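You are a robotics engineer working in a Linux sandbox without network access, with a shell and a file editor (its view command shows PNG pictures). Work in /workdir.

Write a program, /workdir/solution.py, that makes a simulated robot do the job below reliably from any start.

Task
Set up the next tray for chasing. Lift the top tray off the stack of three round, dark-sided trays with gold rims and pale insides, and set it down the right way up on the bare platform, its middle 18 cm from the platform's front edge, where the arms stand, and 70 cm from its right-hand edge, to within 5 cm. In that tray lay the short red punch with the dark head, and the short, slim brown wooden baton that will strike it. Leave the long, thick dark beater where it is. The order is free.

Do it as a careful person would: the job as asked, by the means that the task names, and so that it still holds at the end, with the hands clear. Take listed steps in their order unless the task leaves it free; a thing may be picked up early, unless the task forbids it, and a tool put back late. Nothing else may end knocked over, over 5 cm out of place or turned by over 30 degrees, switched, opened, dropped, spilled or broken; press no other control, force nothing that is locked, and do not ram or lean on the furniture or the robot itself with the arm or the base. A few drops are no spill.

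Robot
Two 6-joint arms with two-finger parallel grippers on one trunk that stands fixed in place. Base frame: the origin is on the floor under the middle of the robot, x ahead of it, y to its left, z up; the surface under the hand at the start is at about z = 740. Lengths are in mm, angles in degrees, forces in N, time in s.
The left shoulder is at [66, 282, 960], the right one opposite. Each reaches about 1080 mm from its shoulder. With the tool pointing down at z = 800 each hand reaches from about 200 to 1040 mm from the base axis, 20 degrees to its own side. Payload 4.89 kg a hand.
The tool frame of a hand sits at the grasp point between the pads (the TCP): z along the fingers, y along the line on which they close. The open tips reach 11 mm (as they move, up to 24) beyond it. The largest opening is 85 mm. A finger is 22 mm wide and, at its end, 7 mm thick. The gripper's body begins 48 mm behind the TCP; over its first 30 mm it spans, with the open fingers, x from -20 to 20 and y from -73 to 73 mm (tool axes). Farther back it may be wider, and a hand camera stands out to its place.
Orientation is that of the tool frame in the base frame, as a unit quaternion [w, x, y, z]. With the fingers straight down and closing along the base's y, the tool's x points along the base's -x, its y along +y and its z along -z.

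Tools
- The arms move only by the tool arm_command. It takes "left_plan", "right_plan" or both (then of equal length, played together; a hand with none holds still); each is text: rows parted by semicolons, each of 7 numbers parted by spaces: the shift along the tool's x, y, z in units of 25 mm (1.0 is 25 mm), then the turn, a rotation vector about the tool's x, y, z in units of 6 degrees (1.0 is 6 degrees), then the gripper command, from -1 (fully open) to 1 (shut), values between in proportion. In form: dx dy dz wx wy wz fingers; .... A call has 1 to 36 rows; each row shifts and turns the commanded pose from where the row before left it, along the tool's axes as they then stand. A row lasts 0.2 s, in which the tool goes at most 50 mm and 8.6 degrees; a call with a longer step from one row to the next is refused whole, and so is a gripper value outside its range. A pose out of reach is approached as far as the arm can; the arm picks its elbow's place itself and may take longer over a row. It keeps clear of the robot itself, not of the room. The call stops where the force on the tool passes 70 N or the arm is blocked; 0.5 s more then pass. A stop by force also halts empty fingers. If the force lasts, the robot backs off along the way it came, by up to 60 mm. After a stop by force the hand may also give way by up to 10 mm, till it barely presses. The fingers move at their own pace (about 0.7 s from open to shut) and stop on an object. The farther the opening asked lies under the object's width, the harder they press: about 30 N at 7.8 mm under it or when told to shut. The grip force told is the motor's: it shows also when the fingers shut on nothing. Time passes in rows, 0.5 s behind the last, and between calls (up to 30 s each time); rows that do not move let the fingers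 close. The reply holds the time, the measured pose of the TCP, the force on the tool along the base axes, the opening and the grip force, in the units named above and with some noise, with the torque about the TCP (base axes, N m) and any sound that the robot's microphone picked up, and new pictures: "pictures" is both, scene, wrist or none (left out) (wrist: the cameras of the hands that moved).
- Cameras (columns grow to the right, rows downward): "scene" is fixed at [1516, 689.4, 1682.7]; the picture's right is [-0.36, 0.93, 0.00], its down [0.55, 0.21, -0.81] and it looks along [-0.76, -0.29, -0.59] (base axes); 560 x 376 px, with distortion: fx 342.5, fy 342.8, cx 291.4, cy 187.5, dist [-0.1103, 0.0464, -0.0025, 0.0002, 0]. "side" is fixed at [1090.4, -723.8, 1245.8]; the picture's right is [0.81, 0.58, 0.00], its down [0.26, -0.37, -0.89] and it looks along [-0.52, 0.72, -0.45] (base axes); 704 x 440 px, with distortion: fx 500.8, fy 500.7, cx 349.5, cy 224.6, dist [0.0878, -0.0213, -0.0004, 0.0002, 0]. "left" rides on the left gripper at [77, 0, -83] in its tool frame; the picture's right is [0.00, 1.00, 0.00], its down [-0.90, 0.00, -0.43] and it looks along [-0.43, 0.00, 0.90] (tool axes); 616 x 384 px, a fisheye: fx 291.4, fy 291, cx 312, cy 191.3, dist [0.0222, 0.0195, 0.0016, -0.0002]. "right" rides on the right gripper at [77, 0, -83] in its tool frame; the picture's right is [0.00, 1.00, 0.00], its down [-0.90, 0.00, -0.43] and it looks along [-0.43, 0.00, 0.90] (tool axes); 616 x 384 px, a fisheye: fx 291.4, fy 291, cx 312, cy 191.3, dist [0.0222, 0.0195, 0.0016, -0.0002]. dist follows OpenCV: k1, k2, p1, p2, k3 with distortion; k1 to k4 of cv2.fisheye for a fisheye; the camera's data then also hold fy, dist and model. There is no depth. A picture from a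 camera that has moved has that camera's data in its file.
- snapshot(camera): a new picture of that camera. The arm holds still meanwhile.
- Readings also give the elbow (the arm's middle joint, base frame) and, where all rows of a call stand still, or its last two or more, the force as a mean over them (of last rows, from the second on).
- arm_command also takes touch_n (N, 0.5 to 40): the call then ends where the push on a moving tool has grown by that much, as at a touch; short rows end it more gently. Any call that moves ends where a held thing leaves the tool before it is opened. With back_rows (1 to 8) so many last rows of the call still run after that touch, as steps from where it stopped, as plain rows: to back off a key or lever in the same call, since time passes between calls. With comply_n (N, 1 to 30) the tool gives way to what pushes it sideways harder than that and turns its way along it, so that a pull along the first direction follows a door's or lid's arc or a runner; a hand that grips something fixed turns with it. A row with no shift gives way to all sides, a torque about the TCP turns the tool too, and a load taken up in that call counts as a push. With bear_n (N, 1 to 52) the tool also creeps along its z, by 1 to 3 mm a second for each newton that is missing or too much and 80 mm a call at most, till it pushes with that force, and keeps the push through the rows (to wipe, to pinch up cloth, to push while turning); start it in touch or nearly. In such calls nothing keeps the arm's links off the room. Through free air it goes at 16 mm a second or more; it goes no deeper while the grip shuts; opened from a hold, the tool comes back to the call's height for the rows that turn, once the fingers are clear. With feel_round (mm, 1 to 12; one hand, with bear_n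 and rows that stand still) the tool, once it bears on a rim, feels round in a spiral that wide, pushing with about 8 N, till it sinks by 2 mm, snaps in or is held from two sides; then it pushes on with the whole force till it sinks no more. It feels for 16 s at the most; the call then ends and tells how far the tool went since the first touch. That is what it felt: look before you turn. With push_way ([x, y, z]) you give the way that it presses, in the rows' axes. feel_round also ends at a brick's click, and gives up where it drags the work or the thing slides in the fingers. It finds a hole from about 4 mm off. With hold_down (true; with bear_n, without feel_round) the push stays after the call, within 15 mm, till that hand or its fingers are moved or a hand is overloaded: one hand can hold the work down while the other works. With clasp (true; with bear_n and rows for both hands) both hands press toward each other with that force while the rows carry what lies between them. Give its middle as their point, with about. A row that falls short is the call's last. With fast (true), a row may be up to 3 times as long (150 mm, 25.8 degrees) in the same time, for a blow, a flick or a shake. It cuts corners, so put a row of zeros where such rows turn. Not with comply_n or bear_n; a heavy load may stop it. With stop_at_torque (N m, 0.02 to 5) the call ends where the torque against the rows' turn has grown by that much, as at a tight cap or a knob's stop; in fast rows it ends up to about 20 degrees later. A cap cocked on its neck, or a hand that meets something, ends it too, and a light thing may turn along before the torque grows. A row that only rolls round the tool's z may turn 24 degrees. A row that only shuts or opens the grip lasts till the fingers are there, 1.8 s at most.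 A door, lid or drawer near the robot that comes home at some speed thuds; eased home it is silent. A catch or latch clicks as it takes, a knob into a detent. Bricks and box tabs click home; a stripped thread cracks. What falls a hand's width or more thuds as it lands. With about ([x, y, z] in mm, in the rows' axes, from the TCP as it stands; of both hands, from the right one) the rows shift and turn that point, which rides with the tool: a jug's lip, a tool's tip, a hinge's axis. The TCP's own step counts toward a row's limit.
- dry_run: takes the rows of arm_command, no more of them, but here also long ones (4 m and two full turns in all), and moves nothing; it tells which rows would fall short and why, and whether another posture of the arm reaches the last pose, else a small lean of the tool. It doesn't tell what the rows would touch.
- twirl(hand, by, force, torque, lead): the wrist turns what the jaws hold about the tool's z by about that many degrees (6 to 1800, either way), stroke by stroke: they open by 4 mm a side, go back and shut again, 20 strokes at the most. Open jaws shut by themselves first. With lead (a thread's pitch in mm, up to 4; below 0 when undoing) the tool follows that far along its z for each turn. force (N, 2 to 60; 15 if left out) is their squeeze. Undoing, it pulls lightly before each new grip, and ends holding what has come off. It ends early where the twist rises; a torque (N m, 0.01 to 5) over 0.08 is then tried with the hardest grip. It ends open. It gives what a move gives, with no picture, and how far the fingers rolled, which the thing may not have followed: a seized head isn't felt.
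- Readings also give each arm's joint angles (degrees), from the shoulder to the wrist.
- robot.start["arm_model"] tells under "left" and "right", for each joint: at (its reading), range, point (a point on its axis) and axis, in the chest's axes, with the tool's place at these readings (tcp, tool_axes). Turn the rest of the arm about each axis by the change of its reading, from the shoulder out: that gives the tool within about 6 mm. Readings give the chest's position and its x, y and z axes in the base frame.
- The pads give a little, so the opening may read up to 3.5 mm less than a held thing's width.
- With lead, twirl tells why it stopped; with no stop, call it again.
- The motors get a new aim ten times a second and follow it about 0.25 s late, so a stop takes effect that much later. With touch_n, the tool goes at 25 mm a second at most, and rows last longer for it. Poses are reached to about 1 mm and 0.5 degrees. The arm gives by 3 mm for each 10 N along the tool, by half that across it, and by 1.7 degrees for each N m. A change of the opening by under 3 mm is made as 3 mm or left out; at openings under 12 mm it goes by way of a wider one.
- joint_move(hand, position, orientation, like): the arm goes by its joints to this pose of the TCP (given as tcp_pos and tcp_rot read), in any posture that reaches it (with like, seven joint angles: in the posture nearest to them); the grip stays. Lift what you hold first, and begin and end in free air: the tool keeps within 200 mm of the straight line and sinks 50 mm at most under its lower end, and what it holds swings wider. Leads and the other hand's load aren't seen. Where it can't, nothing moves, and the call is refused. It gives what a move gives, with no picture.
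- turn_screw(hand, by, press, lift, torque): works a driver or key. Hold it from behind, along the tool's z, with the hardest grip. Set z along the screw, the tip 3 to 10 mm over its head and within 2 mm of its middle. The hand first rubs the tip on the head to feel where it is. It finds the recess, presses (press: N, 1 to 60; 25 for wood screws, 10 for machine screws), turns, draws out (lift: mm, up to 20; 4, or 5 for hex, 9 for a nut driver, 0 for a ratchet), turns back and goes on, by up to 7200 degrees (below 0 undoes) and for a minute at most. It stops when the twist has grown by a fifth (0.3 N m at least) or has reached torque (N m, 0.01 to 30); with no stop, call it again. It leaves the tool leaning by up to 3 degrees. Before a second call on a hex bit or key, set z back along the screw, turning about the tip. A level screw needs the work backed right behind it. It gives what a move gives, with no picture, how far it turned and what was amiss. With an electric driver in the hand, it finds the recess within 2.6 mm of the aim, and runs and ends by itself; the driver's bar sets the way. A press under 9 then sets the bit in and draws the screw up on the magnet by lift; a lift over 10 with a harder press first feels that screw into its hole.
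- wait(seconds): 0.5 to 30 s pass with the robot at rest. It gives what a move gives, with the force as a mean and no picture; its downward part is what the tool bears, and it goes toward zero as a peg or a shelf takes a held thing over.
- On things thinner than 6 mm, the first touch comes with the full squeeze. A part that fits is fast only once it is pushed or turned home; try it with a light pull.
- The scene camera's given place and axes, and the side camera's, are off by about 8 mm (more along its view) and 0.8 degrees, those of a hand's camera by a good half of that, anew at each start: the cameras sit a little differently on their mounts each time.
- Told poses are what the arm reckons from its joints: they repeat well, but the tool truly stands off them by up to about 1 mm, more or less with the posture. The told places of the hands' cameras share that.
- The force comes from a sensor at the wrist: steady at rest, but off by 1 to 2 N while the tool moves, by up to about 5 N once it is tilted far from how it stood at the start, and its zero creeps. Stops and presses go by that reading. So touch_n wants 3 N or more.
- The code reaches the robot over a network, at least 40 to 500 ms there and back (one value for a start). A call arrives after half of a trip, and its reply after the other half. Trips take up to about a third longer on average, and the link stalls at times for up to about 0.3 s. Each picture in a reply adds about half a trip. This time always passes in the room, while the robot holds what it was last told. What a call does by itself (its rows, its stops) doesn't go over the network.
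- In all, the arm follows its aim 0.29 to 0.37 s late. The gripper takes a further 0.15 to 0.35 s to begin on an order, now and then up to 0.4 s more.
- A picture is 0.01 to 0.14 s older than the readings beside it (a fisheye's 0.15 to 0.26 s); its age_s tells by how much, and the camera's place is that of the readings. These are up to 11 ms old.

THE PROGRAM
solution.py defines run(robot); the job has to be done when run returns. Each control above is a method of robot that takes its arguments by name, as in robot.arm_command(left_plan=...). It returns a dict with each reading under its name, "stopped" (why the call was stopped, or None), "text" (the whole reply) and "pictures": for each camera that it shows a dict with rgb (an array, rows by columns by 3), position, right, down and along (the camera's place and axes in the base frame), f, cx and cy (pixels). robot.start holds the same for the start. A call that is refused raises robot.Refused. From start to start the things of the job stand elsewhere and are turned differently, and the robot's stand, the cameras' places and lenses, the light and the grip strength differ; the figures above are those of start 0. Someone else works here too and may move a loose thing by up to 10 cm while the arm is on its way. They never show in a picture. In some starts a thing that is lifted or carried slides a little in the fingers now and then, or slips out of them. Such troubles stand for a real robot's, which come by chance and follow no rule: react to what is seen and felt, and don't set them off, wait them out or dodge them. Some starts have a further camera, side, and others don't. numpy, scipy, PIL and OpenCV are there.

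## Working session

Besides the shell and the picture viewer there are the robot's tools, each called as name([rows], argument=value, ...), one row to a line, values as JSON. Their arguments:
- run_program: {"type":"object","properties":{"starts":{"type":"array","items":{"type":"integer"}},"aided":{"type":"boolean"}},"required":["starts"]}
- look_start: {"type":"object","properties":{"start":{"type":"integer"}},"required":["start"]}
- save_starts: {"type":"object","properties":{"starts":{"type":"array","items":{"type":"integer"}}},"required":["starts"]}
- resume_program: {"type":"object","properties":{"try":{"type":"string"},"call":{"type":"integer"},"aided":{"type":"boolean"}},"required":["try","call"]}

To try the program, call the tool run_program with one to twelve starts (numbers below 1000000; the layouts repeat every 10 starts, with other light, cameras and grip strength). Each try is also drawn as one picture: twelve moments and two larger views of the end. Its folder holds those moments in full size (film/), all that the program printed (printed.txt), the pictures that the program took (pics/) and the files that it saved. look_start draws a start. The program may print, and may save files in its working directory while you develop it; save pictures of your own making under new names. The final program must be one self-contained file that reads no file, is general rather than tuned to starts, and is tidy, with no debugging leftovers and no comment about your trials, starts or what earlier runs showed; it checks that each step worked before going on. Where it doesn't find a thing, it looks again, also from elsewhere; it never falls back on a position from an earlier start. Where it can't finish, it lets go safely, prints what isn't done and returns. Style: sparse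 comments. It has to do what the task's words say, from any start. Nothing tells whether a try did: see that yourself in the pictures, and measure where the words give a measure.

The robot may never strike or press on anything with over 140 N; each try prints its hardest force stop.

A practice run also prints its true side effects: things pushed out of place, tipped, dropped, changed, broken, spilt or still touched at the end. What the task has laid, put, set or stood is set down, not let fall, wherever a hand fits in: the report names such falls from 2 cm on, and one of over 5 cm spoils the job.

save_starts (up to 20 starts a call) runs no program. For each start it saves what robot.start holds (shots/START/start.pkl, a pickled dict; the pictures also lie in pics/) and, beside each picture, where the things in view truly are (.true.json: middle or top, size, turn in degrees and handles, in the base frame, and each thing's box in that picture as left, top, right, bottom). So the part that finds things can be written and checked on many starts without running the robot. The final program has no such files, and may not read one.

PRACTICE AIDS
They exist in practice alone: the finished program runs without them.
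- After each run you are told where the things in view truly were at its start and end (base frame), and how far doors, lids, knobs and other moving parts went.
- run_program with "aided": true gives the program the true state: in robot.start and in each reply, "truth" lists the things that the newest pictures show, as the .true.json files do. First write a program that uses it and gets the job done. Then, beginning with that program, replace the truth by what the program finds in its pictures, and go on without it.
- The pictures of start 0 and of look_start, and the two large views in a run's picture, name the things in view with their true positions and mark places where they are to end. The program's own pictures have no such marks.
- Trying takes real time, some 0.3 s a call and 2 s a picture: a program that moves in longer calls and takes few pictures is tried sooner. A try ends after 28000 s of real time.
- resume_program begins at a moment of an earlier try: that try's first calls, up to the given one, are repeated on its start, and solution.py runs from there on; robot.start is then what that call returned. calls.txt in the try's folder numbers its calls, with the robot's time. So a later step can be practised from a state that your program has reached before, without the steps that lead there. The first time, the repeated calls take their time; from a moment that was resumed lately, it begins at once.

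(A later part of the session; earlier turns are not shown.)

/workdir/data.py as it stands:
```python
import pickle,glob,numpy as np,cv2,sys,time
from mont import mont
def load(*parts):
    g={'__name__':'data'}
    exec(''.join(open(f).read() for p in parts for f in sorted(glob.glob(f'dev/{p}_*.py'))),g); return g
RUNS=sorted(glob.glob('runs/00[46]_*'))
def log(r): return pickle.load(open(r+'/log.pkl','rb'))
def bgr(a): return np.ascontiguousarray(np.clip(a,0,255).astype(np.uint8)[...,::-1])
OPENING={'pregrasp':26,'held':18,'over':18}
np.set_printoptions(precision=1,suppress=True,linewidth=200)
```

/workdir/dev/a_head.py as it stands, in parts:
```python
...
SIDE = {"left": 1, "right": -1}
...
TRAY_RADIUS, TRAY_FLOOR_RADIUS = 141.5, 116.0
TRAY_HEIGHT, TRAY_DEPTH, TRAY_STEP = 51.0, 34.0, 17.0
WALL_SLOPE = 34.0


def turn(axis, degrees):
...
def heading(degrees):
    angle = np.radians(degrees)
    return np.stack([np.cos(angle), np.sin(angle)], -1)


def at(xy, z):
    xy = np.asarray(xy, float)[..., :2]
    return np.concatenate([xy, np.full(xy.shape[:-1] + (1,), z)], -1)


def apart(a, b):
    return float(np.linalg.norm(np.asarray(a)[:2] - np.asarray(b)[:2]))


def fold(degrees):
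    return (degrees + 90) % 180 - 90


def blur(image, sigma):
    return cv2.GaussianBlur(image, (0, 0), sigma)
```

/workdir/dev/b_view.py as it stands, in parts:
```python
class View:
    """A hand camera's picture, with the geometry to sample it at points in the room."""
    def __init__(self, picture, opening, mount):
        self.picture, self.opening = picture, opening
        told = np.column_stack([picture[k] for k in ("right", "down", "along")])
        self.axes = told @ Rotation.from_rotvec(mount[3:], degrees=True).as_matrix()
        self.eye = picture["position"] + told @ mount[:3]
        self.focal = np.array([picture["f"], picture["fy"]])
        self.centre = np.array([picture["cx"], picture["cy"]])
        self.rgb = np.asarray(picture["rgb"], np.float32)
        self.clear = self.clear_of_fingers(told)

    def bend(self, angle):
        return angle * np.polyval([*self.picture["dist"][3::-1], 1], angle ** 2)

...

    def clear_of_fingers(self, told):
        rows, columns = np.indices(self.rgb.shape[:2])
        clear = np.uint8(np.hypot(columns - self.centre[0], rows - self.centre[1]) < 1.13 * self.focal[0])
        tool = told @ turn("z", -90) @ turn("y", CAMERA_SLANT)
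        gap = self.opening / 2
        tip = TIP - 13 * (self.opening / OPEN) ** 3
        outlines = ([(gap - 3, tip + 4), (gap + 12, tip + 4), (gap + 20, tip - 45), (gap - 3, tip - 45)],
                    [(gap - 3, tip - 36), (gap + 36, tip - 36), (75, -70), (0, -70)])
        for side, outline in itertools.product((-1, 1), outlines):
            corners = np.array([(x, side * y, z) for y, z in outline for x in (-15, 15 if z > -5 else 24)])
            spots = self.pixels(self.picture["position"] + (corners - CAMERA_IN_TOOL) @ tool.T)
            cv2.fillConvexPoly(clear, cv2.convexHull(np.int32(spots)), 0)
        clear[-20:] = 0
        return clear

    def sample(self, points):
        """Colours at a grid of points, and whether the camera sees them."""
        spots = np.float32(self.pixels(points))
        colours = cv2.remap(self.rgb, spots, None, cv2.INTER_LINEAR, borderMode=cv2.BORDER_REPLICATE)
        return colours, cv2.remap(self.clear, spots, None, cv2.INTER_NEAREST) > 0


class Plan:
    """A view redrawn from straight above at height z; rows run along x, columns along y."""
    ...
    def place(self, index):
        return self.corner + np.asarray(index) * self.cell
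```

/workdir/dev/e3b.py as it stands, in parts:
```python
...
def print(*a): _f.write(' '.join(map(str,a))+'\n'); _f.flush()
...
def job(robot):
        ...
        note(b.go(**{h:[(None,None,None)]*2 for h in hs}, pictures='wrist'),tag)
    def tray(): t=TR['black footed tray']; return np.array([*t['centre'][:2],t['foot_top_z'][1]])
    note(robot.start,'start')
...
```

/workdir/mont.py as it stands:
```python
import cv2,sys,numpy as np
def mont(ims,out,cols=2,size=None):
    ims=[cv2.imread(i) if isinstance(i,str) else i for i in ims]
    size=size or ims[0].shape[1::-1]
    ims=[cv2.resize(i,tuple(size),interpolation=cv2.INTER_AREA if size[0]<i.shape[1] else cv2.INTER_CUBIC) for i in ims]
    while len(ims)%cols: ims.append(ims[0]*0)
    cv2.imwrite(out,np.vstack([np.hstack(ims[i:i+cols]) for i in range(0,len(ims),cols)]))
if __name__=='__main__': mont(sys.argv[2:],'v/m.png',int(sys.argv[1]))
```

View /workdir/v/m.png

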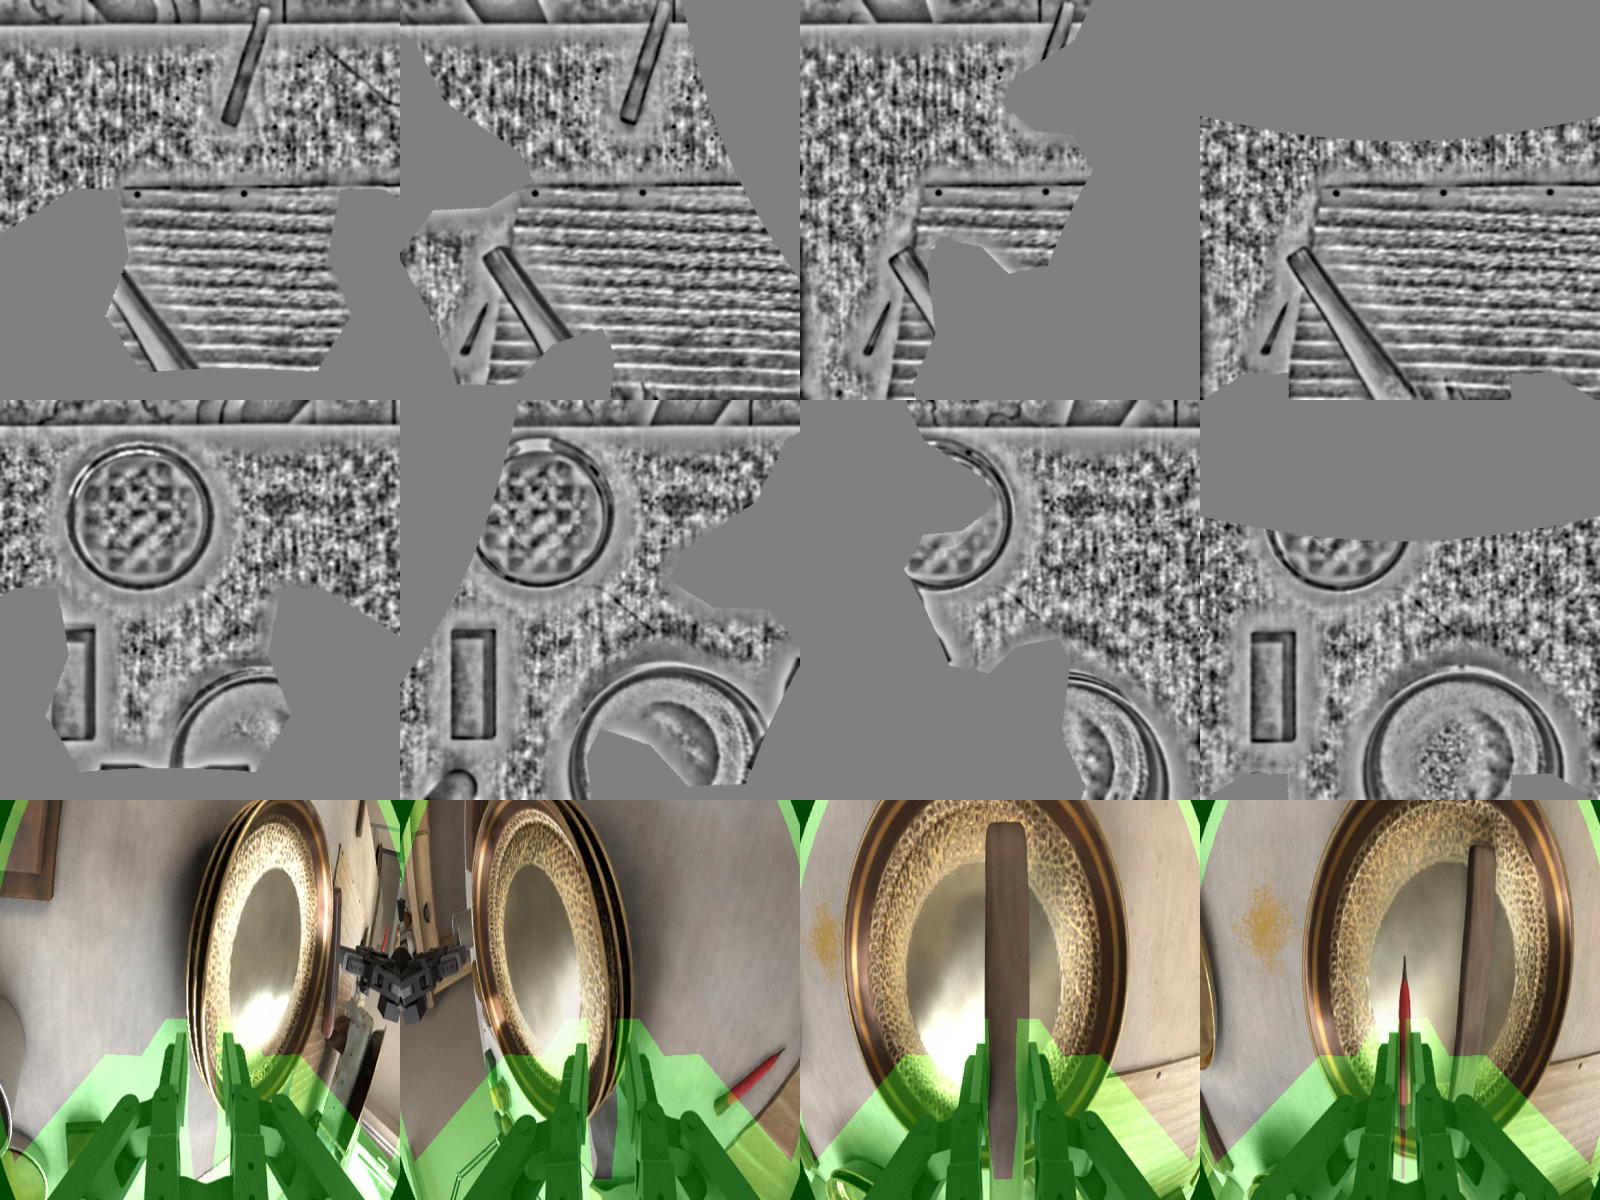

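```bash
cd /workdir; python3 - <<'E'
s=open('dev/b_view.py').read()
a=s.index("        outlines = ("); b=s.index("            spots = self.pixels(self.picture")
s=s[:a]+'''        finger = [(13, y, z) for y in (gap - 2, gap + 13) for z in (tip + 3, tip - 45)]
        links = [(19, gap, tip - 43), (19, gap + 33, tip - 43), (23, gap / 2 + 52, -70), (23, 0, -70)]
        for side, outline in itertools.product((-1, 1), (finger, links)):
            corners = np.array([(flip * x, side * y, z) for x, y, z in outline for flip in (-1, 1)])
'''+s[b:]
open('dev/b_view.py','w').write(s)
E
cat > dev/c_cal.py <<'E'
def peak(scores):
    """Index of the highest score, to a fraction of a cell."""
    index = np.array(np.unravel_index(np.argmax(scores), scores.shape))
    exact = index.astype(float)
    for axis, step in enumerate(np.eye(scores.ndim, dtype=int)):
        if 0 < index[axis] < scores.shape[axis] - 1:
            before, top, after = (scores[tuple(index + k * step)] for k in (-1, 0, 1))
            exact[axis] += (after - before) / (4 * top - 2 * before - 2 * after + 1e-9)
    return exact


def grain_matches(views, surface_z):
    """Pixels of two views that show the same patch of the surface's grain."""
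    middle = (views[0].eye + views[1].eye) / 2
    plans = [Plan(view, middle, 360, surface_z, 1.5) for view in views]
    grains = [blur(plan.light, 1.1) - blur(plan.light, 5) for plan in plans]
    first, second = (grain / np.sqrt(blur(grain ** 2, 6) + 1e-5) for grain in grains)
    half, slack = 15, 24
    wide = half + slack
    usable = ndimage.minimum_filter(plans[0].seen & plans[1].seen, 2 * half + 7)
    pairs = []
    for i, j in itertools.product(range(wide, len(first) - wide, 16), repeat=2):
        if usable[i, j]:
            scores = cv2.matchTemplate(second[i - wide:i + wide + 1, j - wide:j + wide + 1],
                                       first[i - half:i + half + 1, j - half:j + half + 1], cv2.TM_CCOEFF_NORMED)
            if scores.max() > 0.45 and np.ptp(np.argwhere(scores > 0.8 * scores.max()), axis=0).max() < 8:
                pairs.append(plans[0].place([(i, j), (i, j) + peak(scores) - slack]))
    pairs = at(np.reshape(pairs, (-1, 2, 2)), surface_z)
    return [view.pixels(pairs[:, k]) for k, view in enumerate(views)]


def calibrate(views, surface_z):
    """Each camera's offset on its mount and the surface's height, from overlapping views."""
    sightings = []
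    for hand in HANDS:
        for pair in itertools.combinations(views[hand], 2):
            sightings.append((hand, [(view, view.rays(pixels) @ view.axes)
                                     for view, pixels in zip(pair, grain_matches(pair, surface_z))]))

    def gaps(unknowns):
        for hand, pair in sightings:
            spots = []
            for view, local in pair:
                eye, axes = view.mounted(unknowns[6 * HANDS.index(hand):][:6])
                rays = local @ axes.T
                spots.append(eye[:2] + rays[:, :2] * (unknowns[12] - eye[2]) / rays[:, 2:])
            yield spots[0] - spots[1]

    expected, spread = np.r_[np.zeros(12), surface_z], np.r_[[5, 5, 5, 0.6, 0.6, 0.6] * 2, 50]
    unknowns = expected
    for scale in (5.0, 1.5, 0.5):
        unknowns = optimize.least_squares(
            lambda u: np.r_[np.concatenate(list(gaps(u))).ravel(), 0.3 * (u - expected) / spread],
            unknowns, loss="cauchy", f_scale=scale, x_scale=spread).x
    agreeing = dict.fromkeys(HANDS, 0)
    for (hand, _), gap in zip(sightings, gaps(unknowns)):
        agreeing[hand] += np.sum(np.linalg.norm(gap, axis=1) < 1)
    return dict(zip(HANDS, unknowns[:12].reshape(2, 6))), unknowns[12], min(agreeing.values())


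E
python3 - <<'E'
s=open('/workdir/dev/b_view.py').read()
s=s.replace('''        told = np.column_stack([picture[k] for k in ("right", "down", "along")])
        self.axes = told @ Rotation.from_rotvec(mount[3:], degrees=True).as_matrix()
        self.eye = picture["position"] + told @ mount[:3]
''','''        self.told_axes = np.column_stack([picture[k] for k in ("right", "down", "along")])
        self.eye, self.axes = self.mounted(mount)
''').replace("clear_of_fingers(told)","clear_of_fingers()").replace("clear_of_fingers(self, told)","clear_of_fingers(self)").replace("tool = told @","tool = self.told_axes @")
s=s.replace('''    def bend(self''','''    def mounted(self, mount):
        return (self.picture["position"] + self.told_axes @ mount[:3],
                self.told_axes @ Rotation.from_rotvec(mount[3:], degrees=True).as_matrix())

    def bend(self''')
open('/workdir/dev/b_view.py','w').write(s)
E
cat > t_cal.py <<'E'
from data import *
globals().update(load('a','b','c'))
C={}
for r in RUNS:
    L=log(r); t=time.time()
    V={h:[View(P[h],85,np.zeros(6)) for _,P,_ in L[1:5]] for h in HANDS}
    m,z,n=calibrate(V,740); C[r]=(m,z)
    m2,z2,n2=calibrate({h:[V[h][k] for k in (0,1,2)] for h in HANDS},765)
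    print(r,m['left'],m['right'],round(z,1),n,'|',np.abs(m2['left']-m['left']).max().round(1),np.abs(m2['right']-m['right']).max().round(1),round(z2,1),n2,round(time.time()-t,1))
pickle.dump(C,open('cal.pkl','wb'))
E
python3 t_cal.py
```

```text
runs/004_start2 [-3.2  1.1  5.7  0.3  0.2  0.4] [ 1.1 -0.5  1.4  0.1  0.2  0.3] 739.6 722 | 3.2 3.0 744.1 313 2.3
runs/004_start3 [-1.  -0.9 -4.4  0.1  0.1  0.3] [-0.9  0.6  5.4 -0.1  0.   0. ] 740.0 616 | 2.3 1.2 738.2 342 2.2
runs/004_start4 [ 1.8  0.6 -4.7  0.   0.2 -0.6] [-2.5  0.7 -1.2 -0.3  0.2  0.6] 739.9 591 | 1.9 2.9 742.6 350 2.1
runs/006_start10 [-2.2 -2.4  0.8 -0.1  0.2  0.5] [-1.3  1.3 -7.9  0.1 -0.1  0. ] 739.7 655 | 4.0 5.3 745.5 323 2.2
runs/006_start11 [ 2.4  1.9  6.2 -0.3  0.3 -0.3] [-4.2 -3.2  3.8  0.1  0.1 -0.3] 740.4 500 | 9.5 9.2 750.9 305 2.2
runs/006_start13 [ 3.3 -2.7 -3.7  0.1 -0.   0.2] [-1.6 -2.4  3.4 -0.6  0.1 -0.2] 739.6 598 | 6.3 6.8 747.2 317 2.1
runs/006_start14 [ 0.3  1.5  8.6 -0.1 -0.   0.6] [ 1.4  0.5 -2.1 -0.2  0.4  0.1] 739.5 498 | 9.2 12.3 752.6 343 2.1
runs/006_start15 [-0.  -6.7 -4.1 -0.3 -0.1 -0.4] [-0.6  1.4 -1.7 -0.1  0.1  0.3] 740.0 540 | 0.6 1.1 740.6 361 2.1
runs/006_start16 [ 2.3 -0.7 -5.8 -0.1 -0.3  0.4] [ 0.3 -0.3  0.5  0.5 -0.2  0.1] 740.3 446 | 6.1 4.9 734.7 283 2.1
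runs/006_start17 [-1.   0.3  2.8  0.2 -0.   0.1] [-0.2 -3.1  5.4 -0.1 -0.   0.4] 740.9 558 | 10.2 10.7 752.4 250 1.9
runs/006_start18 [ 5.6  6.1  5.2 -0.2  0.2 -0. ] [ 5.9 -1.1 -4.1 -0.  -0.  -0.3] 740.3 501 | 4.5 3.6 736.4 359 2.1
runs/006_start19 [-0.8 -0.5  6.8 -0.1 -0.2  0.3] [-1.2  4.8  6.8 -0.1 -0.1 -0. ] 739.1 504 | 1.4 1.9 741.5 356 2.2
runs/006_start22 [-2.3 -1.  10.5  0.  -0.5 -0.1] [-1.5 -0.3  9.   0.4 -0.   0. ] 740.2 648 | 0.5 0.8 741.0 287 2.1
```

```bash
cd /workdir; cat >> data.py <<'E'
def views(G,tags=None,runs=None):
    C=pickle.load(open('cal.pkl','rb'))
    for r in runs or RUNS:
        TR={}
        for tag,P,T in log(r):
            for t in T: TR[t['name'].split()[-1] + ('' if 'footed' not in t['name'] or abs(t['yaw'])<20 else str(int(t['yaw'])))+('big' if 'big' in t['name'] else '')]=t
            if tags and tag not in tags: continue
            for h in ('left','right'):
                if h in P: yield r,tag,h,G['View'](P[h],OPENING.get(tag,85),C[r][0][h]),dict(TR),C[r][1]
E
python3 - <<'E'
from data import *
G=load('a','b','c'); globals().update(G)
ims=[]
for r,tag,h,v,T,z in views(G,('stack','placed','pregrasp','over'),[RUNS[1],RUNS[5],RUNS[10]]):
    c=np.array(T['tray']['centre']); zz=T['tray']['foot_top_z'][1]
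    rr=np.arange(105,160,.5)
    im,seen=v.sample(at(c[:2]+rr[:,None,None]*heading(np.arange(0,360,.7))[None],zz))
    im=im*(.4+.6*seen[...,None]); im[73,::6]=(0,0,255)
    im=bgr(im); cv2.putText(im,tag,(5,105),0,.5,(0,255,0),1); ims.append(im)
    if tag in('stack','placed'): print(np.median(im.mean(-1),1)[50:84:2])
n=len(ims)//3
mont([ims[k*n+i] for i in range(n) for k in range(3)],'v/m.png',3)
E
```

```text
[ 65.   53.7  46.3  42.3  41.7  41.7  43.3  53.   77.7 101.7 120.3 129.7 138.3 142.7 144.7 144.3 144.3]
[ 69.3  56.7  46.3  44.3  43.3  42.3  44.   60.3  96.7 105.7 116.  125.7 137.7 142.7 143.7 144.3 145. ]
[ 72.   60.3  49.3  43.7  43.3  44.7  47.3  62.3  91.7 119.  136.  143.7 154.  152.7 156.  155.7 156. ]
[ 76.7  66.7  55.   47.7  45.3  45.3  45.   56.7  82.7 111.7 125.7 137.  148.  154.3 156.  156.3 157. ]
[ 69.3  55.3  42.7  41.3  42.   42.3  42.7  44.7  69.  103.  122.  131.7 145.7 154.3 154.3 154.  154. ]
[ 70.3  61.7  56.3  49.7  46.3  46.7  46.3  46.3  60.3  96.  117.7 128.3 135.3 147.  154.  155.7 156.7]
```

View /workdir/v/m.png

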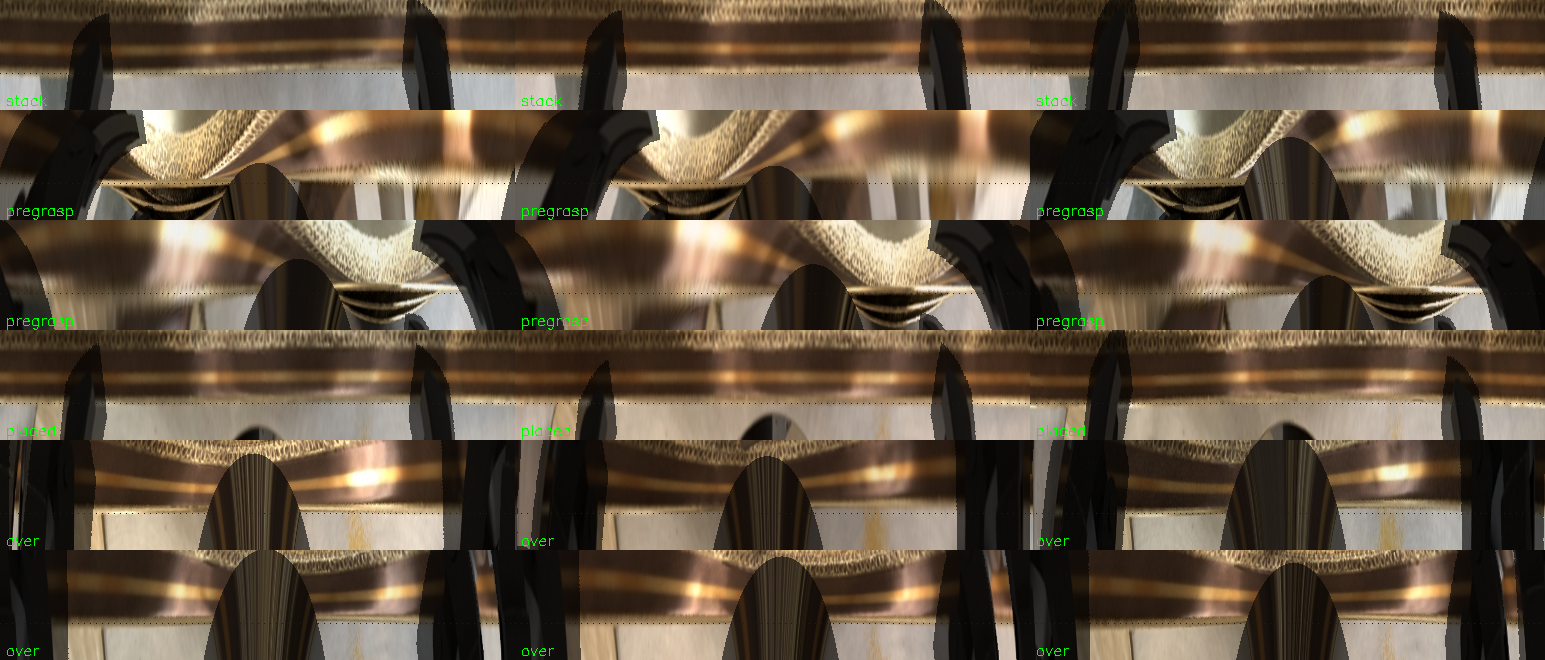

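```bash
cd /workdir; cat > dev/d_find.py <<'E'
@dataclass
class Platform:
    corner: np.ndarray
    angle: float

    def place(self, from_front, from_right):
        return self.corner + from_front * heading(self.angle) + from_right * heading(self.angle + 90)

    def margin(self, xy):
        return np.min((xy - self.corner) @ heading([self.angle, self.angle + 90]).T, axis=-1)


def nearest_edge(view, z, inward, along, span):
    """Distance from under the camera to the first long, straight drop in brightness, and its strength."""
    distances = np.arange(0, 620, 2.0)
    grid = view.eye[:2] - distances[:, None, None] * inward + np.arange(*span, 6.0)[:, None] * along
    colours, seen = view.sample(at(grid, z))
    light = np.log(colours.mean(-1) + 10)
    seen = ndimage.minimum_filter1d(seen, 21, axis=0)
    wide, sharp = (np.quantile(seen * ndimage.correlate1d(light, [1 / n] * n + [0] + [-1 / n] * n, axis=0), 0.4, axis=1)
                   for n in (10, 2))
    drops, _ = signal.find_peaks(sharp * (wide > 0.2), height=0.08, distance=10)
    return (distances[drops[0]], sharp[drops[0]]) if len(drops) else (np.inf, 0.0)


def find_platform(view, z):
    """The platform's front right-hand corner and its direction."""
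    fronts = [(*nearest_edge(view, z, heading(angle), heading(angle + 90), (-100, 450)), angle)
              for angle in np.arange(-25, 25, 0.25)]
    front, strength, angle = max(fronts, key=lambda edge: edge[1])
    if not strength:
        return None
    right, strength = nearest_edge(view, z, heading(angle + 90), heading(angle), (10 - front, 300 - front))
    if not strength:
        return None
    return Platform(view.eye[:2] - front * heading(angle) - right * heading(angle + 90), angle)


def on_wall(depth):
    """Radius, and height against the rim's top, of a tray's wall at a depth down its slope."""
    slope = math.radians(WALL_SLOPE)
    return TRAY_RADIUS - 2.5 - depth * math.sin(slope), -2 - depth * math.cos(slope)


def spot_trays(view, middle, reach, rim_z, cell=3.0):
    """Rough middles of dark tray walls under a bright rim, as (score, place), the best first."""
    border, size = int(TRAY_RADIUS / cell) + 3, int(2 * reach / cell)
    rings = [(radius, Plan(view, middle, reach + border * cell, rim_z + dz, cell))
             for radius, dz in (on_wall(-2), on_wall(5))]
    total, count = np.zeros((2, size, size))
    for direction in heading(np.arange(0, 360, 5)):
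        lights, seen = [], True
        for radius, plan in rings:
            i, j = border + np.int32(np.round(direction * radius / cell))
            lights.append(plan.light[i:i + size, j:j + size])
            seen = seen & plan.seen[i:i + size, j:j + size]
        total += seen * np.clip((lights[0] - lights[1]) / 0.4, -1, 1)
        count += seen
    scores = total / np.maximum(count, 36)
    tops = np.argwhere((scores == ndimage.maximum_filter(scores, int(160 / cell))) & (scores > 0.55))
    found = [(scores[tuple(top)], at(rings[0][1].place(top + border), rim_z)) for top in tops]
    return sorted(found, key=lambda item: -item[0])


def rim_fit(views, rim, width):
    """How well a rim with this middle matches the views: 1 for a full match."""
    around = heading(np.arange(0, 360, 2))
    points = np.array([rim + at(radius * around, dz) for radius, dz in (on_wall(-width), on_wall(width))])
    total = count = 0
    for view in views:
        colours, seen = view.sample(points)
        light = np.log(colours.mean(-1) + 10)[:, seen.all(0)]
        total += np.tanh((light[0] - light[1]) / 0.5).sum()
        count += light.shape[1]
    return total / max(count, 60)


def climb(score, start, steps):
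    """The nearest maximum of a score."""
    simplex = start + np.vstack([np.zeros(len(start)), np.diag(steps)])
    return optimize.minimize(lambda x: -score(x), start, method="Nelder-Mead",
                             options={"initial_simplex": simplex, "xatol": 0.05, "fatol": 1e-4}).x


def measure_tray(views, near, heights):
    """Middle of the top of the rim of the tray near a place, or None."""
    starts = [rim for z in heights for view in views for _, rim in spot_trays(view, near, 130, z, 2.0)[:1]]
    rims = [climb(lambda rim: rim_fit(views, rim, 3), start, [2, 2, 3]) for start in starts]
    rims = [rim for rim in rims if rim_fit(views, rim, 3) > 0.55]
    if not rims:
        return None
    best = max(rims, key=lambda rim: rim_fit(views, rim, 3))
    return climb(lambda rim: rim_fit(views, rim, 1), best, [1, 1, 1])


@dataclass(frozen=True)
class Tool:
    """A rod-like tool; length and width are those of its coloured part."""
    name: str
    length: float
    width: float
    height: float
    full_length: float
    tint: tuple
    opening: float

    def stand_out(self, colours):
        return np.log(colours + 10) @ np.float32(self.tint)


BATON = Tool("baton", 197.0, 28.0, 16.0, 197.0, (6.0, -8.0, -1.0), 56.0)
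PUNCH = Tool("punch", 62.0, 9.0, 6.0, 89.0, (2.2, -2.8, 0.6), 30.0)
TOOLS = (BATON, PUNCH)


@dataclass
class Lying:
    xy: np.ndarray
    angle: float
    score: float = 1.0

    def line(self, length):
        return self.xy + np.linspace(-0.5, 0.5, 21)[:, None] * length * heading(self.angle)


def spot_tool(view, tool, middle, reach, support_z, platform):
    """The stripe that best matches a tool's colour, width and length, or None."""
    cell = tool.width / 7 if reach < 300 else max(tool.width / 7, 2.0)
    plan = Plan(view, middle, reach + tool.length, support_z + tool.height, cell)
    layers = np.dstack([tool.stand_out(plan.rgb), plan.seen, platform.margin(plan.xy) > -10]).astype(np.float32)
    size = len(layers)
    hub = np.full(2, (size - 1) / 2)
    near = np.linalg.norm(plan.xy - plan.place(hub), axis=-1) < reach
    length, flank = int(tool.length / cell) | 1, round((tool.width / 2 + 7) / cell)
    piece, core = length // 9 | 1, int(0.6 * tool.width / cell) | 1
    best = Lying(None, 0.0, 0.0)
    for angle in np.arange(-90, 90, 4.0):
        warp = cv2.getRotationMatrix2D(tuple(hub), -angle, 1)
        tint, seen, on_platform = cv2.split(cv2.warpAffine(layers, warp, (size, size)))
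        beside = cv2.blur(np.where(seen > 0.99, tint, 99), (1, piece))
        ridge = cv2.blur(tint, (core, piece)) - np.maximum(np.roll(beside, flank, 1), np.roll(beside, -flank, 1))
        ridge = np.clip(ridge, 0, 1)
        beyond, gap = cv2.dilate(ridge, np.ones((1, 5))), length // 2 + 2 * piece
        scores = cv2.blur(ridge, (1, length)) - 0.5 * np.maximum(np.roll(beyond, gap, 0), np.roll(beyond, -gap, 0))
        scores = blur(scores, 1) * near * on_platform
        if scores.max() > best.score:
            along, across = peak(scores) - hub
            best = Lying(plan.place(hub + along * heading(angle) + across * heading(angle + 90)), angle, scores.max())
    return best


E
cat > t_find.py <<'E'
from data import *
G=load('a','b','c','d'); globals().update(G)
for r,tag,h,v,T,z in views(G,('survey',)):
    if h=='right':
        t=time.time(); p=find_platform(v,z); c=np.array(T['strip']['top'][:2])+[47,-465]
        print(r,p.place(180,700)-c,p.angle,round(time.time()-t,2))
from collections import defaultdict
E=defaultdict(list); prev=None
for r,tag,h,v,T,z in views(G,('stack','placed','pregrasp','over','laid')):
    c=at(T['tray']['centre'],T['tray']['foot_top_z'][1]); vs=[v]
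    if tag=='pregrasp':
        if h=='left': prev=v; continue
        vs=[prev,v]
    t=time.time(); m=measure_tray(vs,c+[30,-40,0],z+np.array([51,68,85]))
    if m is None: print('MISS',r,tag,h,rim_fit(vs,c,3)); continue
    E[tag,h].append([*(m-c),10*rim_fit(vs,m,3),time.time()-t])
for k,e in E.items(): print(k,len(e),np.mean(e,0),np.min(e,0),np.max(e,0))
for r,tag,h,v,T,z in views(G,('survey','cal3','end'),RUNS[::4]):
    c=at(T['tray']['centre'],T['tray']['foot_top_z'][1])
    print(r,tag,h,[(round(float(s),2),(p-c).round().astype(int).tolist()) for k in (51,68,85) for s,p in spot_trays(v,[650,SIDE[h]*200],450,z+k)])
E
python3 t_find.py
```

```text
runs/004_start2 [-4.  -0.6] 0.25 1.13
runs/004_start3 [-1.7 -0.5] 0.25 1.26
runs/004_start4 [-0.3 -0.8] 0.0 1.12
runs/006_start10 [-2.8 -0. ] 0.0 1.35
runs/006_start11 [-0.5 -0.5] 0.0 1.15
runs/006_start13 [-2.1 -3.6] 0.0 1.23
runs/006_start14 [-2.2 -3.7] -0.25 1.31
runs/006_start15 [-1.6 -3.1] 0.0 1.26
runs/006_start16 [-0.6 -0. ] 0.0 1.2
runs/006_start17 [-0.8 -0.3] 0.0 1.17
runs/006_start18 [-0.9  0.4] 0.25 1.32
runs/006_start19 [-2.5 -3.2] 0.25 1.18
runs/006_start22 [-1.8  1.4] 0.0 1.26
MISS runs/004_start2 pregrasp right 0.31238303
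MISS runs/004_start3 pregrasp right 0.35214767
MISS runs/004_start4 pregrasp right 0.44202164
MISS runs/006_start10 pregrasp right 0.40035367
MISS runs/006_start11 pregrasp right 0.43334785
MISS runs/006_start13 pregrasp right 0.3184423
MISS runs/006_start14 pregrasp right 0.36381972
MISS runs/006_start15 pregrasp right 0.4023275
MISS runs/006_start16 pregrasp right 0.36607635
MISS runs/006_start19 pregrasp right 0.33339316
MISS runs/006_start22 pregrasp right 0.3656074
('stack', 'right') 13 [ 0.2  0.4 -0.6  9.3  0.1] [-1.4 -1.5 -1.5  8.8  0.1] [0.8 2.6 0.2 9.7 0.1]
('placed', 'right') 13 [ 1.2  0.6 -1.7  8.2  0.1] [-0.3 -0.2 -2.2  8.   0.1] [ 2.2  1.8 -1.2  8.6  0.1]
('over', 'left') 13 [-0.1 -0.2  1.1  7.4  0.1] [-2.2 -2.2 -0.8  6.5  0.1] [1.2 1.3 2.8 8.1 0.1]
('laid', 'left') 13 [ 0.8  0.9 -2.4  8.1  0.1] [-0.9 -0.4 -4.3  7.2  0.1] [2.1 2.  1.9 8.5 0.1]
('over', 'right') 13 [ 1.4 11.1 -4.   6.9  0.1] [-1.4 10.1 -4.5  6.6  0.1] [ 3.2 12.5 -3.3  7.2  0.1]
('laid', 'right') 13 [ 1.2  0.6 -1.6  8.2  0.1] [ 0.  -0.1 -2.   7.9  0.1] [ 2.8  1.7 -1.   8.4  0.1]
('pregrasp', 'right') 2 [  2.4   3.6 -13.9   5.5   0.3] [  1.1   3.1 -14.5   5.4   0.3] [  3.6   4.2 -13.3   5.6   0.3]
runs/004_start2 survey left []
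runs/004_start2 survey right []
runs/004_start2 cal3 left [(0.74, [-1, 1, 0])]
runs/004_start2 cal3 right [(0.65, [17, 6, -34]), (0.76, [2, 3, 0])]
runs/004_start2 end left [(0.85, [-3, -3, 0]), (0.62, [3, 9, 17])]
runs/004_start2 end right [(0.83, [-3, 5, 0]), (0.56, [-3, -13, 17])]
runs/006_start11 survey left []
runs/006_start11 survey right []
runs/006_start11 cal3 left [(0.68, [-2, 1, 0])]
runs/006_start11 cal3 right [(0.77, [16, 3, -34]), (0.92, [1, 0, 0])]
runs/006_start11 end left [(0.82, [-2, -4, 0]), (0.57, [4, 5, 17])]
runs/006_start11 end right [(0.83, [1, 1, 0]), (0.6, [355, -266, 0]), (0.57, [346, -263, 17])]
runs/006_start16 survey left [(0.67, [9, -3, -17]), (0.81, [-3, 3, 0])]
runs/006_start16 survey right []
runs/006_start16 cal3 left [(0.71, [0, 3, 0])]
runs/006_start16 cal3 right [(0.88, [12, 2, -34]), (0.56, [6, -7, -17]), (0.94, [0, -1, 0])]
runs/006_start16 end left [(0.86, [1, -1, 0]), (0.69, [352, -268, 17]), (0.6, [1, 5, 17]), (0.78, [346, -238, 34])]
runs/006_start16 end right [(0.8, [1, 1, 0]), (0.56, [358, -266, 0]), (0.64, [352, -263, 17])]
runs/006_start22 survey left []
runs/006_start22 survey right []
runs/006_start22 cal3 left [(0.56, [-4, 4, -17]), (0.77, [-4, 4, 0])]
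runs/006_start22 cal3 right [(0.71, [17, 3, -34]), (0.85, [2, 0, 0])]
runs/006_start22 end left [(0.89, [-2, -1, 0]), (0.56, [4, 11, 17])]
runs/006_start22 end right [(0.84, [-2, 4, 0]), (0.58, [-2, -14, 17])]
```

```bash
cd /workdir; python3 - <<'E'
from data import *
G=load('a','b','c','d'); globals().update(G)
ims=[]
for r,tag,h,v,T,z in views(G,('pregrasp','over'),RUNS[5:6]):
    c=at(T['tray']['centre'],T['tray']['foot_top_z'][1])
    if h=='left': continue
    im=cv2.resize(bgr(v.rgb),None,fx=1.5,fy=1.5,interpolation=cv2.INTER_CUBIC)
    m=measure_tray([v],c,z+np.array([51,68,85]))
    for cc,col in ((c,(0,255,0)),(m,(255,0,0))):
        if cc is None: continue
        print(tag,cc,rim_fit([v],cc,3),rim_fit([v],cc,1))
        rad,dz=on_wall(0)
        for p in v.pixels(cc+at(rad*heading(np.arange(0,360,4)),dz)): cv2.circle(im,tuple(np.int32((p+.5)*1.5)),1,col,-1)
    ims.append(im)
mont(ims,'v/m.png',2)
E
```

```text
pregrasp [ 796. -345.  825.] 0.38984165 0.19357705
pregrasp [ 796.  -332.8  808.7] 0.562637 0.368013
over [442. -84. 791.] 0.5477329 0.18415421
over [443.7 -73.1 786.8] 0.6928777 0.5327961
```

View /workdir/v/m.png

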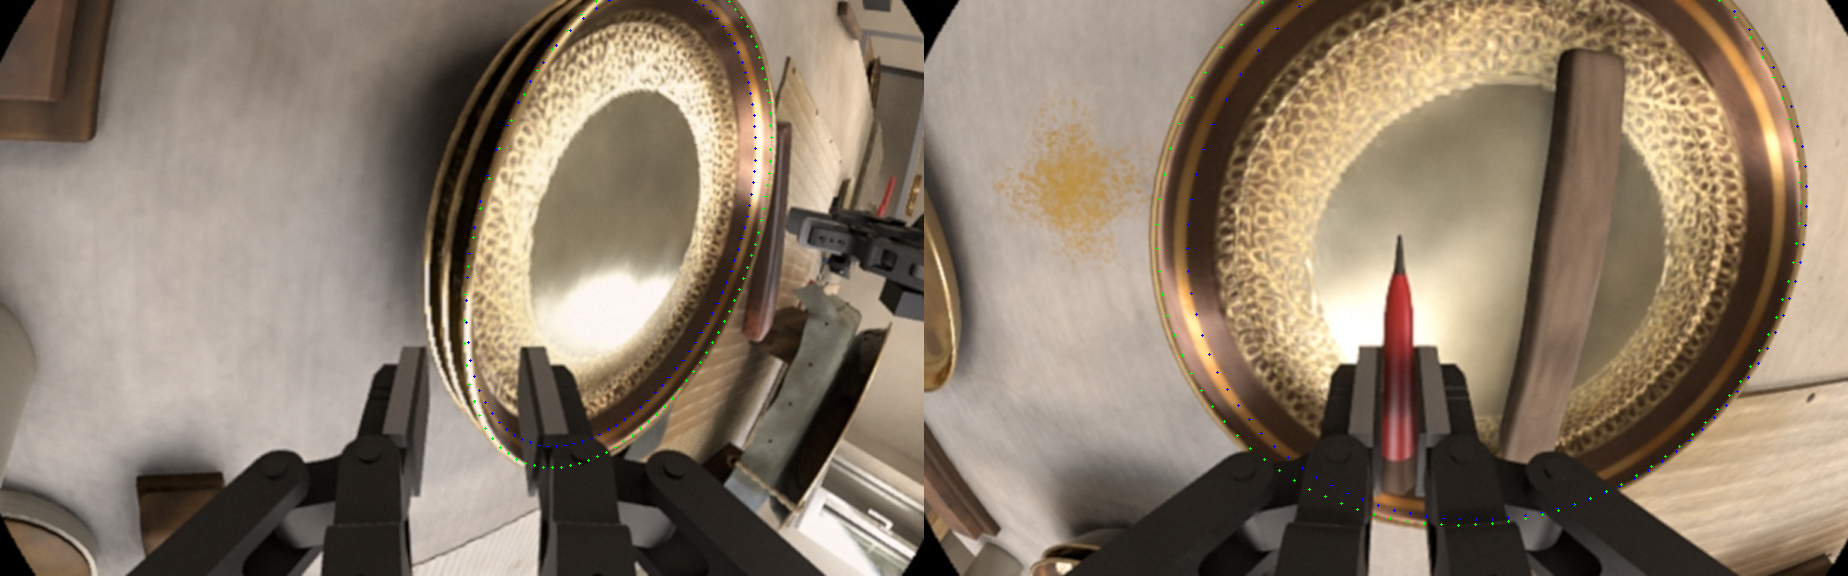

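```bash
cd /workdir; python3 - <<'E'
from data import *
G=load('a','b','c','d'); globals().update(G)
D=[(tag,v,at(T['tray']['centre'],T['tray']['foot_top_z'][1])) for r,tag,h,v,T,z in views(G,('stack','placed','pregrasp','over','laid','cal3'))]
around=heading(np.arange(0,360,3)); sl=np.radians(34)
def sc(r,dz,sign,k,w=1.2,tags=None):
    out=[]
    for tag,v,c in D:
        if tags and tag not in tags: continue
        pts=np.array([c+at((r-d*np.sin(sl))*around,dz-d*np.cos(sl)) for d in(-w,w)])
        col,seen=v.sample(pts); L=np.log(col+10); f=L.mean(-1)-k*(L[...,0]-L[...,1])
        inner=((v.eye-pts[0])*at(-np.cos(sl)*around,np.sin(sl))).sum(-1)>10
        ok=seen.all(0)&inner
        out.append(np.tanh(sign*(f[0]-f[1])/.6)[ok].mean())
    return np.mean(out)
for k in(0,2.5,5):
    for st,sign in(([139,-2],1),([124.5,-23.5],-1)):
        x=climb(lambda x:sc(*x,sign,k),np.array(st,float),[1,1]); print(k,x,sc(*x,sign,k))
E
```

```text
0 [138.3  -1.1] 0.49000508
0 [123.6 -23. ] 0.4262729
2.5 [138.3  -1.1] 0.60152644
2.5 [123.6 -23. ] 0.55089206
5 [138.3  -1.1] 0.67413497
5 [123.7 -23. ] 0.63803947
```

```bash
cd /workdir; python3 - <<'E'
s=open('dev/d_find.py').read()
a=s.index("def on_wall"); b=s.index("def climb")
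s=s[:a]+'''def wall_tint(colours):
    """High on the dark, coppery inside wall of a tray; low on its rim and floor."""
    return np.log(colours + 10) @ np.float32([4.67, -5.33, -0.33])


def wall_edges(width):
    """Rings (radius, height against the rim) just on and just off the dark wall, at its top and its foot."""
    down = -width * heading(90 - WALL_SLOPE)
    return [(WALL_TOP + down, WALL_TOP - down), (WALL_FOOT - down, WALL_FOOT + down)]


def wall_faces(view, rim, around):
    """Whether the camera sees the inner face of the wall in each direction from the tray's middle."""
    level, rise = heading(WALL_SLOPE)
    return (view.eye - rim) @ at(-level * around, rise).T + TRAY_RADIUS * level > 15


def spot_trays(view, middle, reach, rim_z, cell=3.0):
    """Rough middles of the trays whose rims are at a given height, as (score, place), the best first."""
    border, size = int(TRAY_RADIUS / cell) + 3, int(2 * reach / cell)
    edges = [[(radius, Plan(view, middle, reach + border * cell, rim_z + dz, cell)) for radius, dz in edge]
             for edge in wall_edges(5)]
    tints = {plan: wall_tint(plan.rgb) for edge in edges for _, plan in edge}
    rims = at(edges[0][0][1].xy[border:border + size, border:border + size], rim_z)
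    total, count = np.zeros((2, size, size))
    for direction, edge in itertools.product(heading(np.arange(0, 360, 6)), edges):
        step, seen = 0, wall_faces(view, rims, direction)
        for sign, (radius, plan) in zip((1, -1), edge):
            i, j = border + np.int32(np.round(direction * radius / cell))
            step = step + sign * tints[plan][i:i + size, j:j + size]
            seen &= plan.seen[i:i + size, j:j + size]
        total += seen * np.tanh(step / 0.8)
        count += seen
    scores = total / np.maximum(count, 55)
    tops = (scores == ndimage.maximum_filter(scores, int(200 / cell))) & (scores > 0.5)
    return sorted(zip(scores[tops], rims[tops]), key=lambda item: -item[0])


def rim_fit(views, rim, width=4.0):
    """How well a tray with its rim's middle here matches the views: 1 for a full match."""
    around = heading(np.arange(0, 360, 2))
    steps = []
    for view, edge in itertools.product(views, wall_edges(width)):
        colours, seen = view.sample(np.array([rim + at(radius * around, dz) for radius, dz in edge]))
        on, off = wall_tint(colours)[:, seen.all(0) & wall_faces(view, rim, around)]
        steps.extend(np.tanh((on - off) / 0.8))
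    return sum(steps) / max(len(steps), 140)


'''+s[b:]
s=s.replace("rim_fit(views, rim, 3)","rim_fit(views, rim)").replace("rim_fit(views, rim, 1)","rim_fit(views, rim, 1.2)")
open('dev/d_find.py','w').write(s)
s=open('dev/a_head.py').read()
s=s.replace("WALL_SLOPE = 34.0\n","WALL_SLOPE = 34.0\nWALL_TOP, WALL_FOOT = np.array([138.3, -1.1]), np.array([123.7, -23.0])\n")
open('dev/a_head.py','w').write(s)
s=open('t_find.py').read()
s=s.replace(",3)",")").replace("if h=='right':\n        t=","if 0:\n        t=")
open('t_find.py','w').write(s)
E
python3 t_find.py | grep -v survey
cat > t_tool.py <<'E'
from data import *
G=load('a','b','c','d'); globals().update(G)
from collections import defaultdict
E=defaultdict(list); F=defaultdict(list)
for r,tag,h,v,T,z in views(G,sys.argv[1].split(','),RUNS[::int(sys.argv[2])]):
    pl=Platform(np.array(T['strip']['top'][:2])+[47-180,-465-700],0)
    for tool in TOOLS:
        if tag[:5] in('baton','punch') and tag[:5]!=tool.name: continue
        t=T[tool.name]; c=np.array(t['centre']); wide=tag in('survey','cal3','end','survey2')
        t0=time.time()
        f=spot_tool(v,tool,[600,SIDE[h]*280] if wide else c[:2]+[10,20],520 if wide else 130,z+(17 if tag=='laid' else 0),pl)
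        if f.xy is None: continue
        ya=t['yaw']+90*(tool is PUNCH); d=(f.xy-c[:2])@heading([ya,ya+90]).T
        if apart(f.xy,c)<35: E[tag,h,tool.name].append([*d,fold(f.angle-ya),100*f.score,time.time()-t0])
        else: F[tag,h,tool.name].append((int(100*f.score),*[int(x) for x in f.xy-pl.corner]))
for k,e in E.items(): print(k,len(e),np.mean(e,0),np.min(e,0),np.max(e,0))
for k,e in F.items(): print('false',k,sorted(e)[::-1][:5])
E
python3 t_tool.py baton900,baton810,punch900,punch810,laid 1; python3 t_tool.py survey,cal3,end 3
```

```text
('stack', 'right') 13 [0.  0.2 0.3 9.  0.2] [-1.5 -1.5 -0.3  8.9  0.2] [0.7 2.2 0.7 9.1 0.3]
('pregrasp', 'right') 13 [-0.4  1.7  0.1  5.5  0.6] [-2.8 -0.7 -1.   3.2  0.5] [0.4 8.9 2.4 6.  0.7]
('placed', 'right') 13 [0.5 0.1 0.  8.8 0.2] [-1.  -0.8 -0.5  8.7  0.2] [1.7 1.3 0.5 9.  0.2]
('over', 'left') 13 [ 0.2  0.5 -0.1  7.8  0.2] [-0.7 -2.1 -1.4  7.2  0.2] [1.1 1.5 2.6 8.3 0.2]
('laid', 'left') 13 [ 0.2  0.5 -0.8  8.8  0.2] [-0.7 -0.3 -1.6  8.7  0.2] [1.4 1.6 0.7 9.  0.2]
('over', 'right') 13 [ 1.1 -0.1  1.1  8.   0.2] [-0.3 -0.8  0.7  7.8  0.2] [2.7 0.9 2.  8.3 0.2]
('laid', 'right') 13 [0.6 0.  0.  8.8 0.2] [-0.6 -0.6 -0.7  8.6  0.2] [1.8 1.1 0.7 9.  0.3]
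runs/004_start2 cal3 left [(0.67, [-1, -2, 0])]
runs/004_start2 cal3 right [(0.51, [8, 9, -17]), (0.72, [2, 3, 0])]
runs/004_start2 end left [(0.76, [0, 0, 0]), (0.55, [0, 9, 17])]
runs/004_start2 end right [(0.79, [0, 2, 0]), (0.53, [-3, -7, 17])]
runs/006_start11 cal3 left [(0.71, [1, -2, 0])]
runs/006_start11 cal3 right [(0.54, [10, 6, -17]), (0.75, [4, 3, 0])]
runs/006_start11 end left [(0.74, [-2, -4, 0])]
runs/006_start11 end right [(0.77, [4, 1, 0]), (0.51, [352, -263, 0]), (0.67, [346, -263, 17]), (0.52, [1, -8, 17]), (0.65, [340, -266, 34])]
runs/006_start16 cal3 left [(0.73, [0, -3, 0])]
runs/006_start16 cal3 right [(0.54, [12, 2, -34]), (0.56, [6, -7, -17]), (0.8, [3, 2, 0])]
runs/006_start16 end left [(0.79, [1, -1, 0]), (0.66, [349, -265, 17]), (0.65, [346, -241, 34])]
runs/006_start16 end right [(0.77, [1, 1, 0]), (0.65, [355, -263, 0]), (0.62, [349, -263, 17]), (0.51, [4, -8, 17]), (0.63, [346, -263, 34])]
runs/006_start22 cal3 left [(0.67, [-1, -2, 0])]
runs/006_start22 cal3 right [(0.53, [8, 6, -17]), (0.76, [2, 3, 0])]
runs/006_start22 end left [(0.77, [-2, -1, 0])]
runs/006_start22 end right [(0.76, [1, 1, 0]), (0.53, [1, -17, 17])]
('baton900', 'left', 'baton') 12 [ 5.7 -0.5 -0.8 62.8  0. ] [-5.6 -7.5 -3.  46.9  0. ] [25.4  5.1  1.  78.6  0. ]
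('baton810', 'left', 'baton') 13 [-3.2 -1.1 -1.  68.4  0. ] [-13.8  -9.8  -4.   55.2   0. ] [ 7.1  3.8  2.  75.2  0. ]
('laid', 'left', 'baton') 10 [ 6.8  0.4  1.1 57.9  0. ] [-31.5  -1.4  -2.   53.4   0. ] [24.   7.1  2.  61.3  0. ]
('punch900', 'right', 'punch') 13 [-4.9  0.1  2.3 88.5  0.1] [-6.3 -0.8  2.  87.7  0.1] [-3.5  1.1  6.  89.4  0.2]
('punch810', 'right', 'punch') 13 [-5.2 -0.4  4.8 85.9  0.1] [-5.9 -1.6 -2.  84.9  0.1] [-3.2  0.8  6.  86.4  0.2]
('laid', 'right', 'punch') 13 [-3.8  0.   0.  91.2  0.1] [-4.9 -1.4 -3.  90.   0.1] [-2.6  1.3  2.  92.1  0.2]
('laid', 'right', 'baton') 7 [11.7  0.9  0.1 55.5  0. ] [-24.8  -1.3  -2.   51.9   0. ] [21.2  8.8  2.  60.4  0. ]
false ('laid', 'left', 'punch') [(5, 381, 761), (5, 379, 753), (5, 378, 752), (4, 381, 760), (4, 381, 758)]
false ('laid', 'right', 'baton') [(63, 51, 1077), (54, 67, 769), (54, 61, 757), (53, 67, 775), (49, 72, 771)]
false ('laid', 'left', 'baton') [(66, 51, 1077), (54, 65, 772), (50, 55, 747)]
false ('baton900', 'left', 'baton') [(50, -6, 1123)]
('survey', 'left', 'baton') 4 [ 8.8  0.9  1.2 70.8  0.1] [ 3.9 -1.5  0.  65.5  0.1] [17.7  3.1  2.  80.3  0.2]
('cal3', 'left', 'punch') 5 [-1.1 -0.2  0.4 83.6  0.4] [-2.6 -1.2 -2.  80.4  0.3] [ 0.6  1.2  2.  90.7  0.4]
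('cal3', 'right', 'punch') 5 [-1.8  0.6  2.  84.4  0.4] [-2.5 -0.5  2.  83.3  0.4] [-0.7  1.9  2.  85.1  0.5]
('end', 'left', 'punch') 5 [ 1.2 10.4 -2.4 82.8  0.4] [ 0.   9.6 -3.  81.3  0.4] [ 3.8 12.4 -2.  84.8  0.5]
('end', 'right', 'baton') 5 [ 1.   0.9 -0.4 86.4  0.1] [-18.6  -1.   -2.   83.    0.1] [18.3  2.3  2.  91.9  0.2]
('end', 'right', 'punch') 5 [  0.1 -10.2   1.6  81.6   0.4] [ -2.9 -11.5   1.   79.8   0.4] [ 3.8 -8.3  2.  83.3  0.5]
false ('survey', 'left', 'punch') [(22, 465, 471), (14, 426, 423), (10, 475, 826), (9, 479, 829), (5, 483, 830)]
false ('survey', 'right', 'baton') [(61, 520, 311), (54, 471, 333), (54, 417, 406), (54, 416, 408), (48, 435, 359)]
false ('survey', 'right', 'punch') [(19, 482, 560), (17, 489, 564), (15, 417, 474), (14, 267, 232), (13, 529, 312)]
false ('cal3', 'left', 'baton') [(66, 633, 494), (66, 624, 1061), (66, 465, 488), (62, 443, 470), (60, 443, 470)]
false ('cal3', 'right', 'baton') [(70, 424, 168), (70, 423, 164), (68, 424, 167), (66, 424, 166), (65, 422, 166)]
false ('end', 'left', 'baton') [(69, 129, 801), (66, 481, 840), (66, 130, 801), (64, 128, 802), (63, 129, 803)]
false ('survey', 'left', 'baton') [(69, 527, 875)]
```

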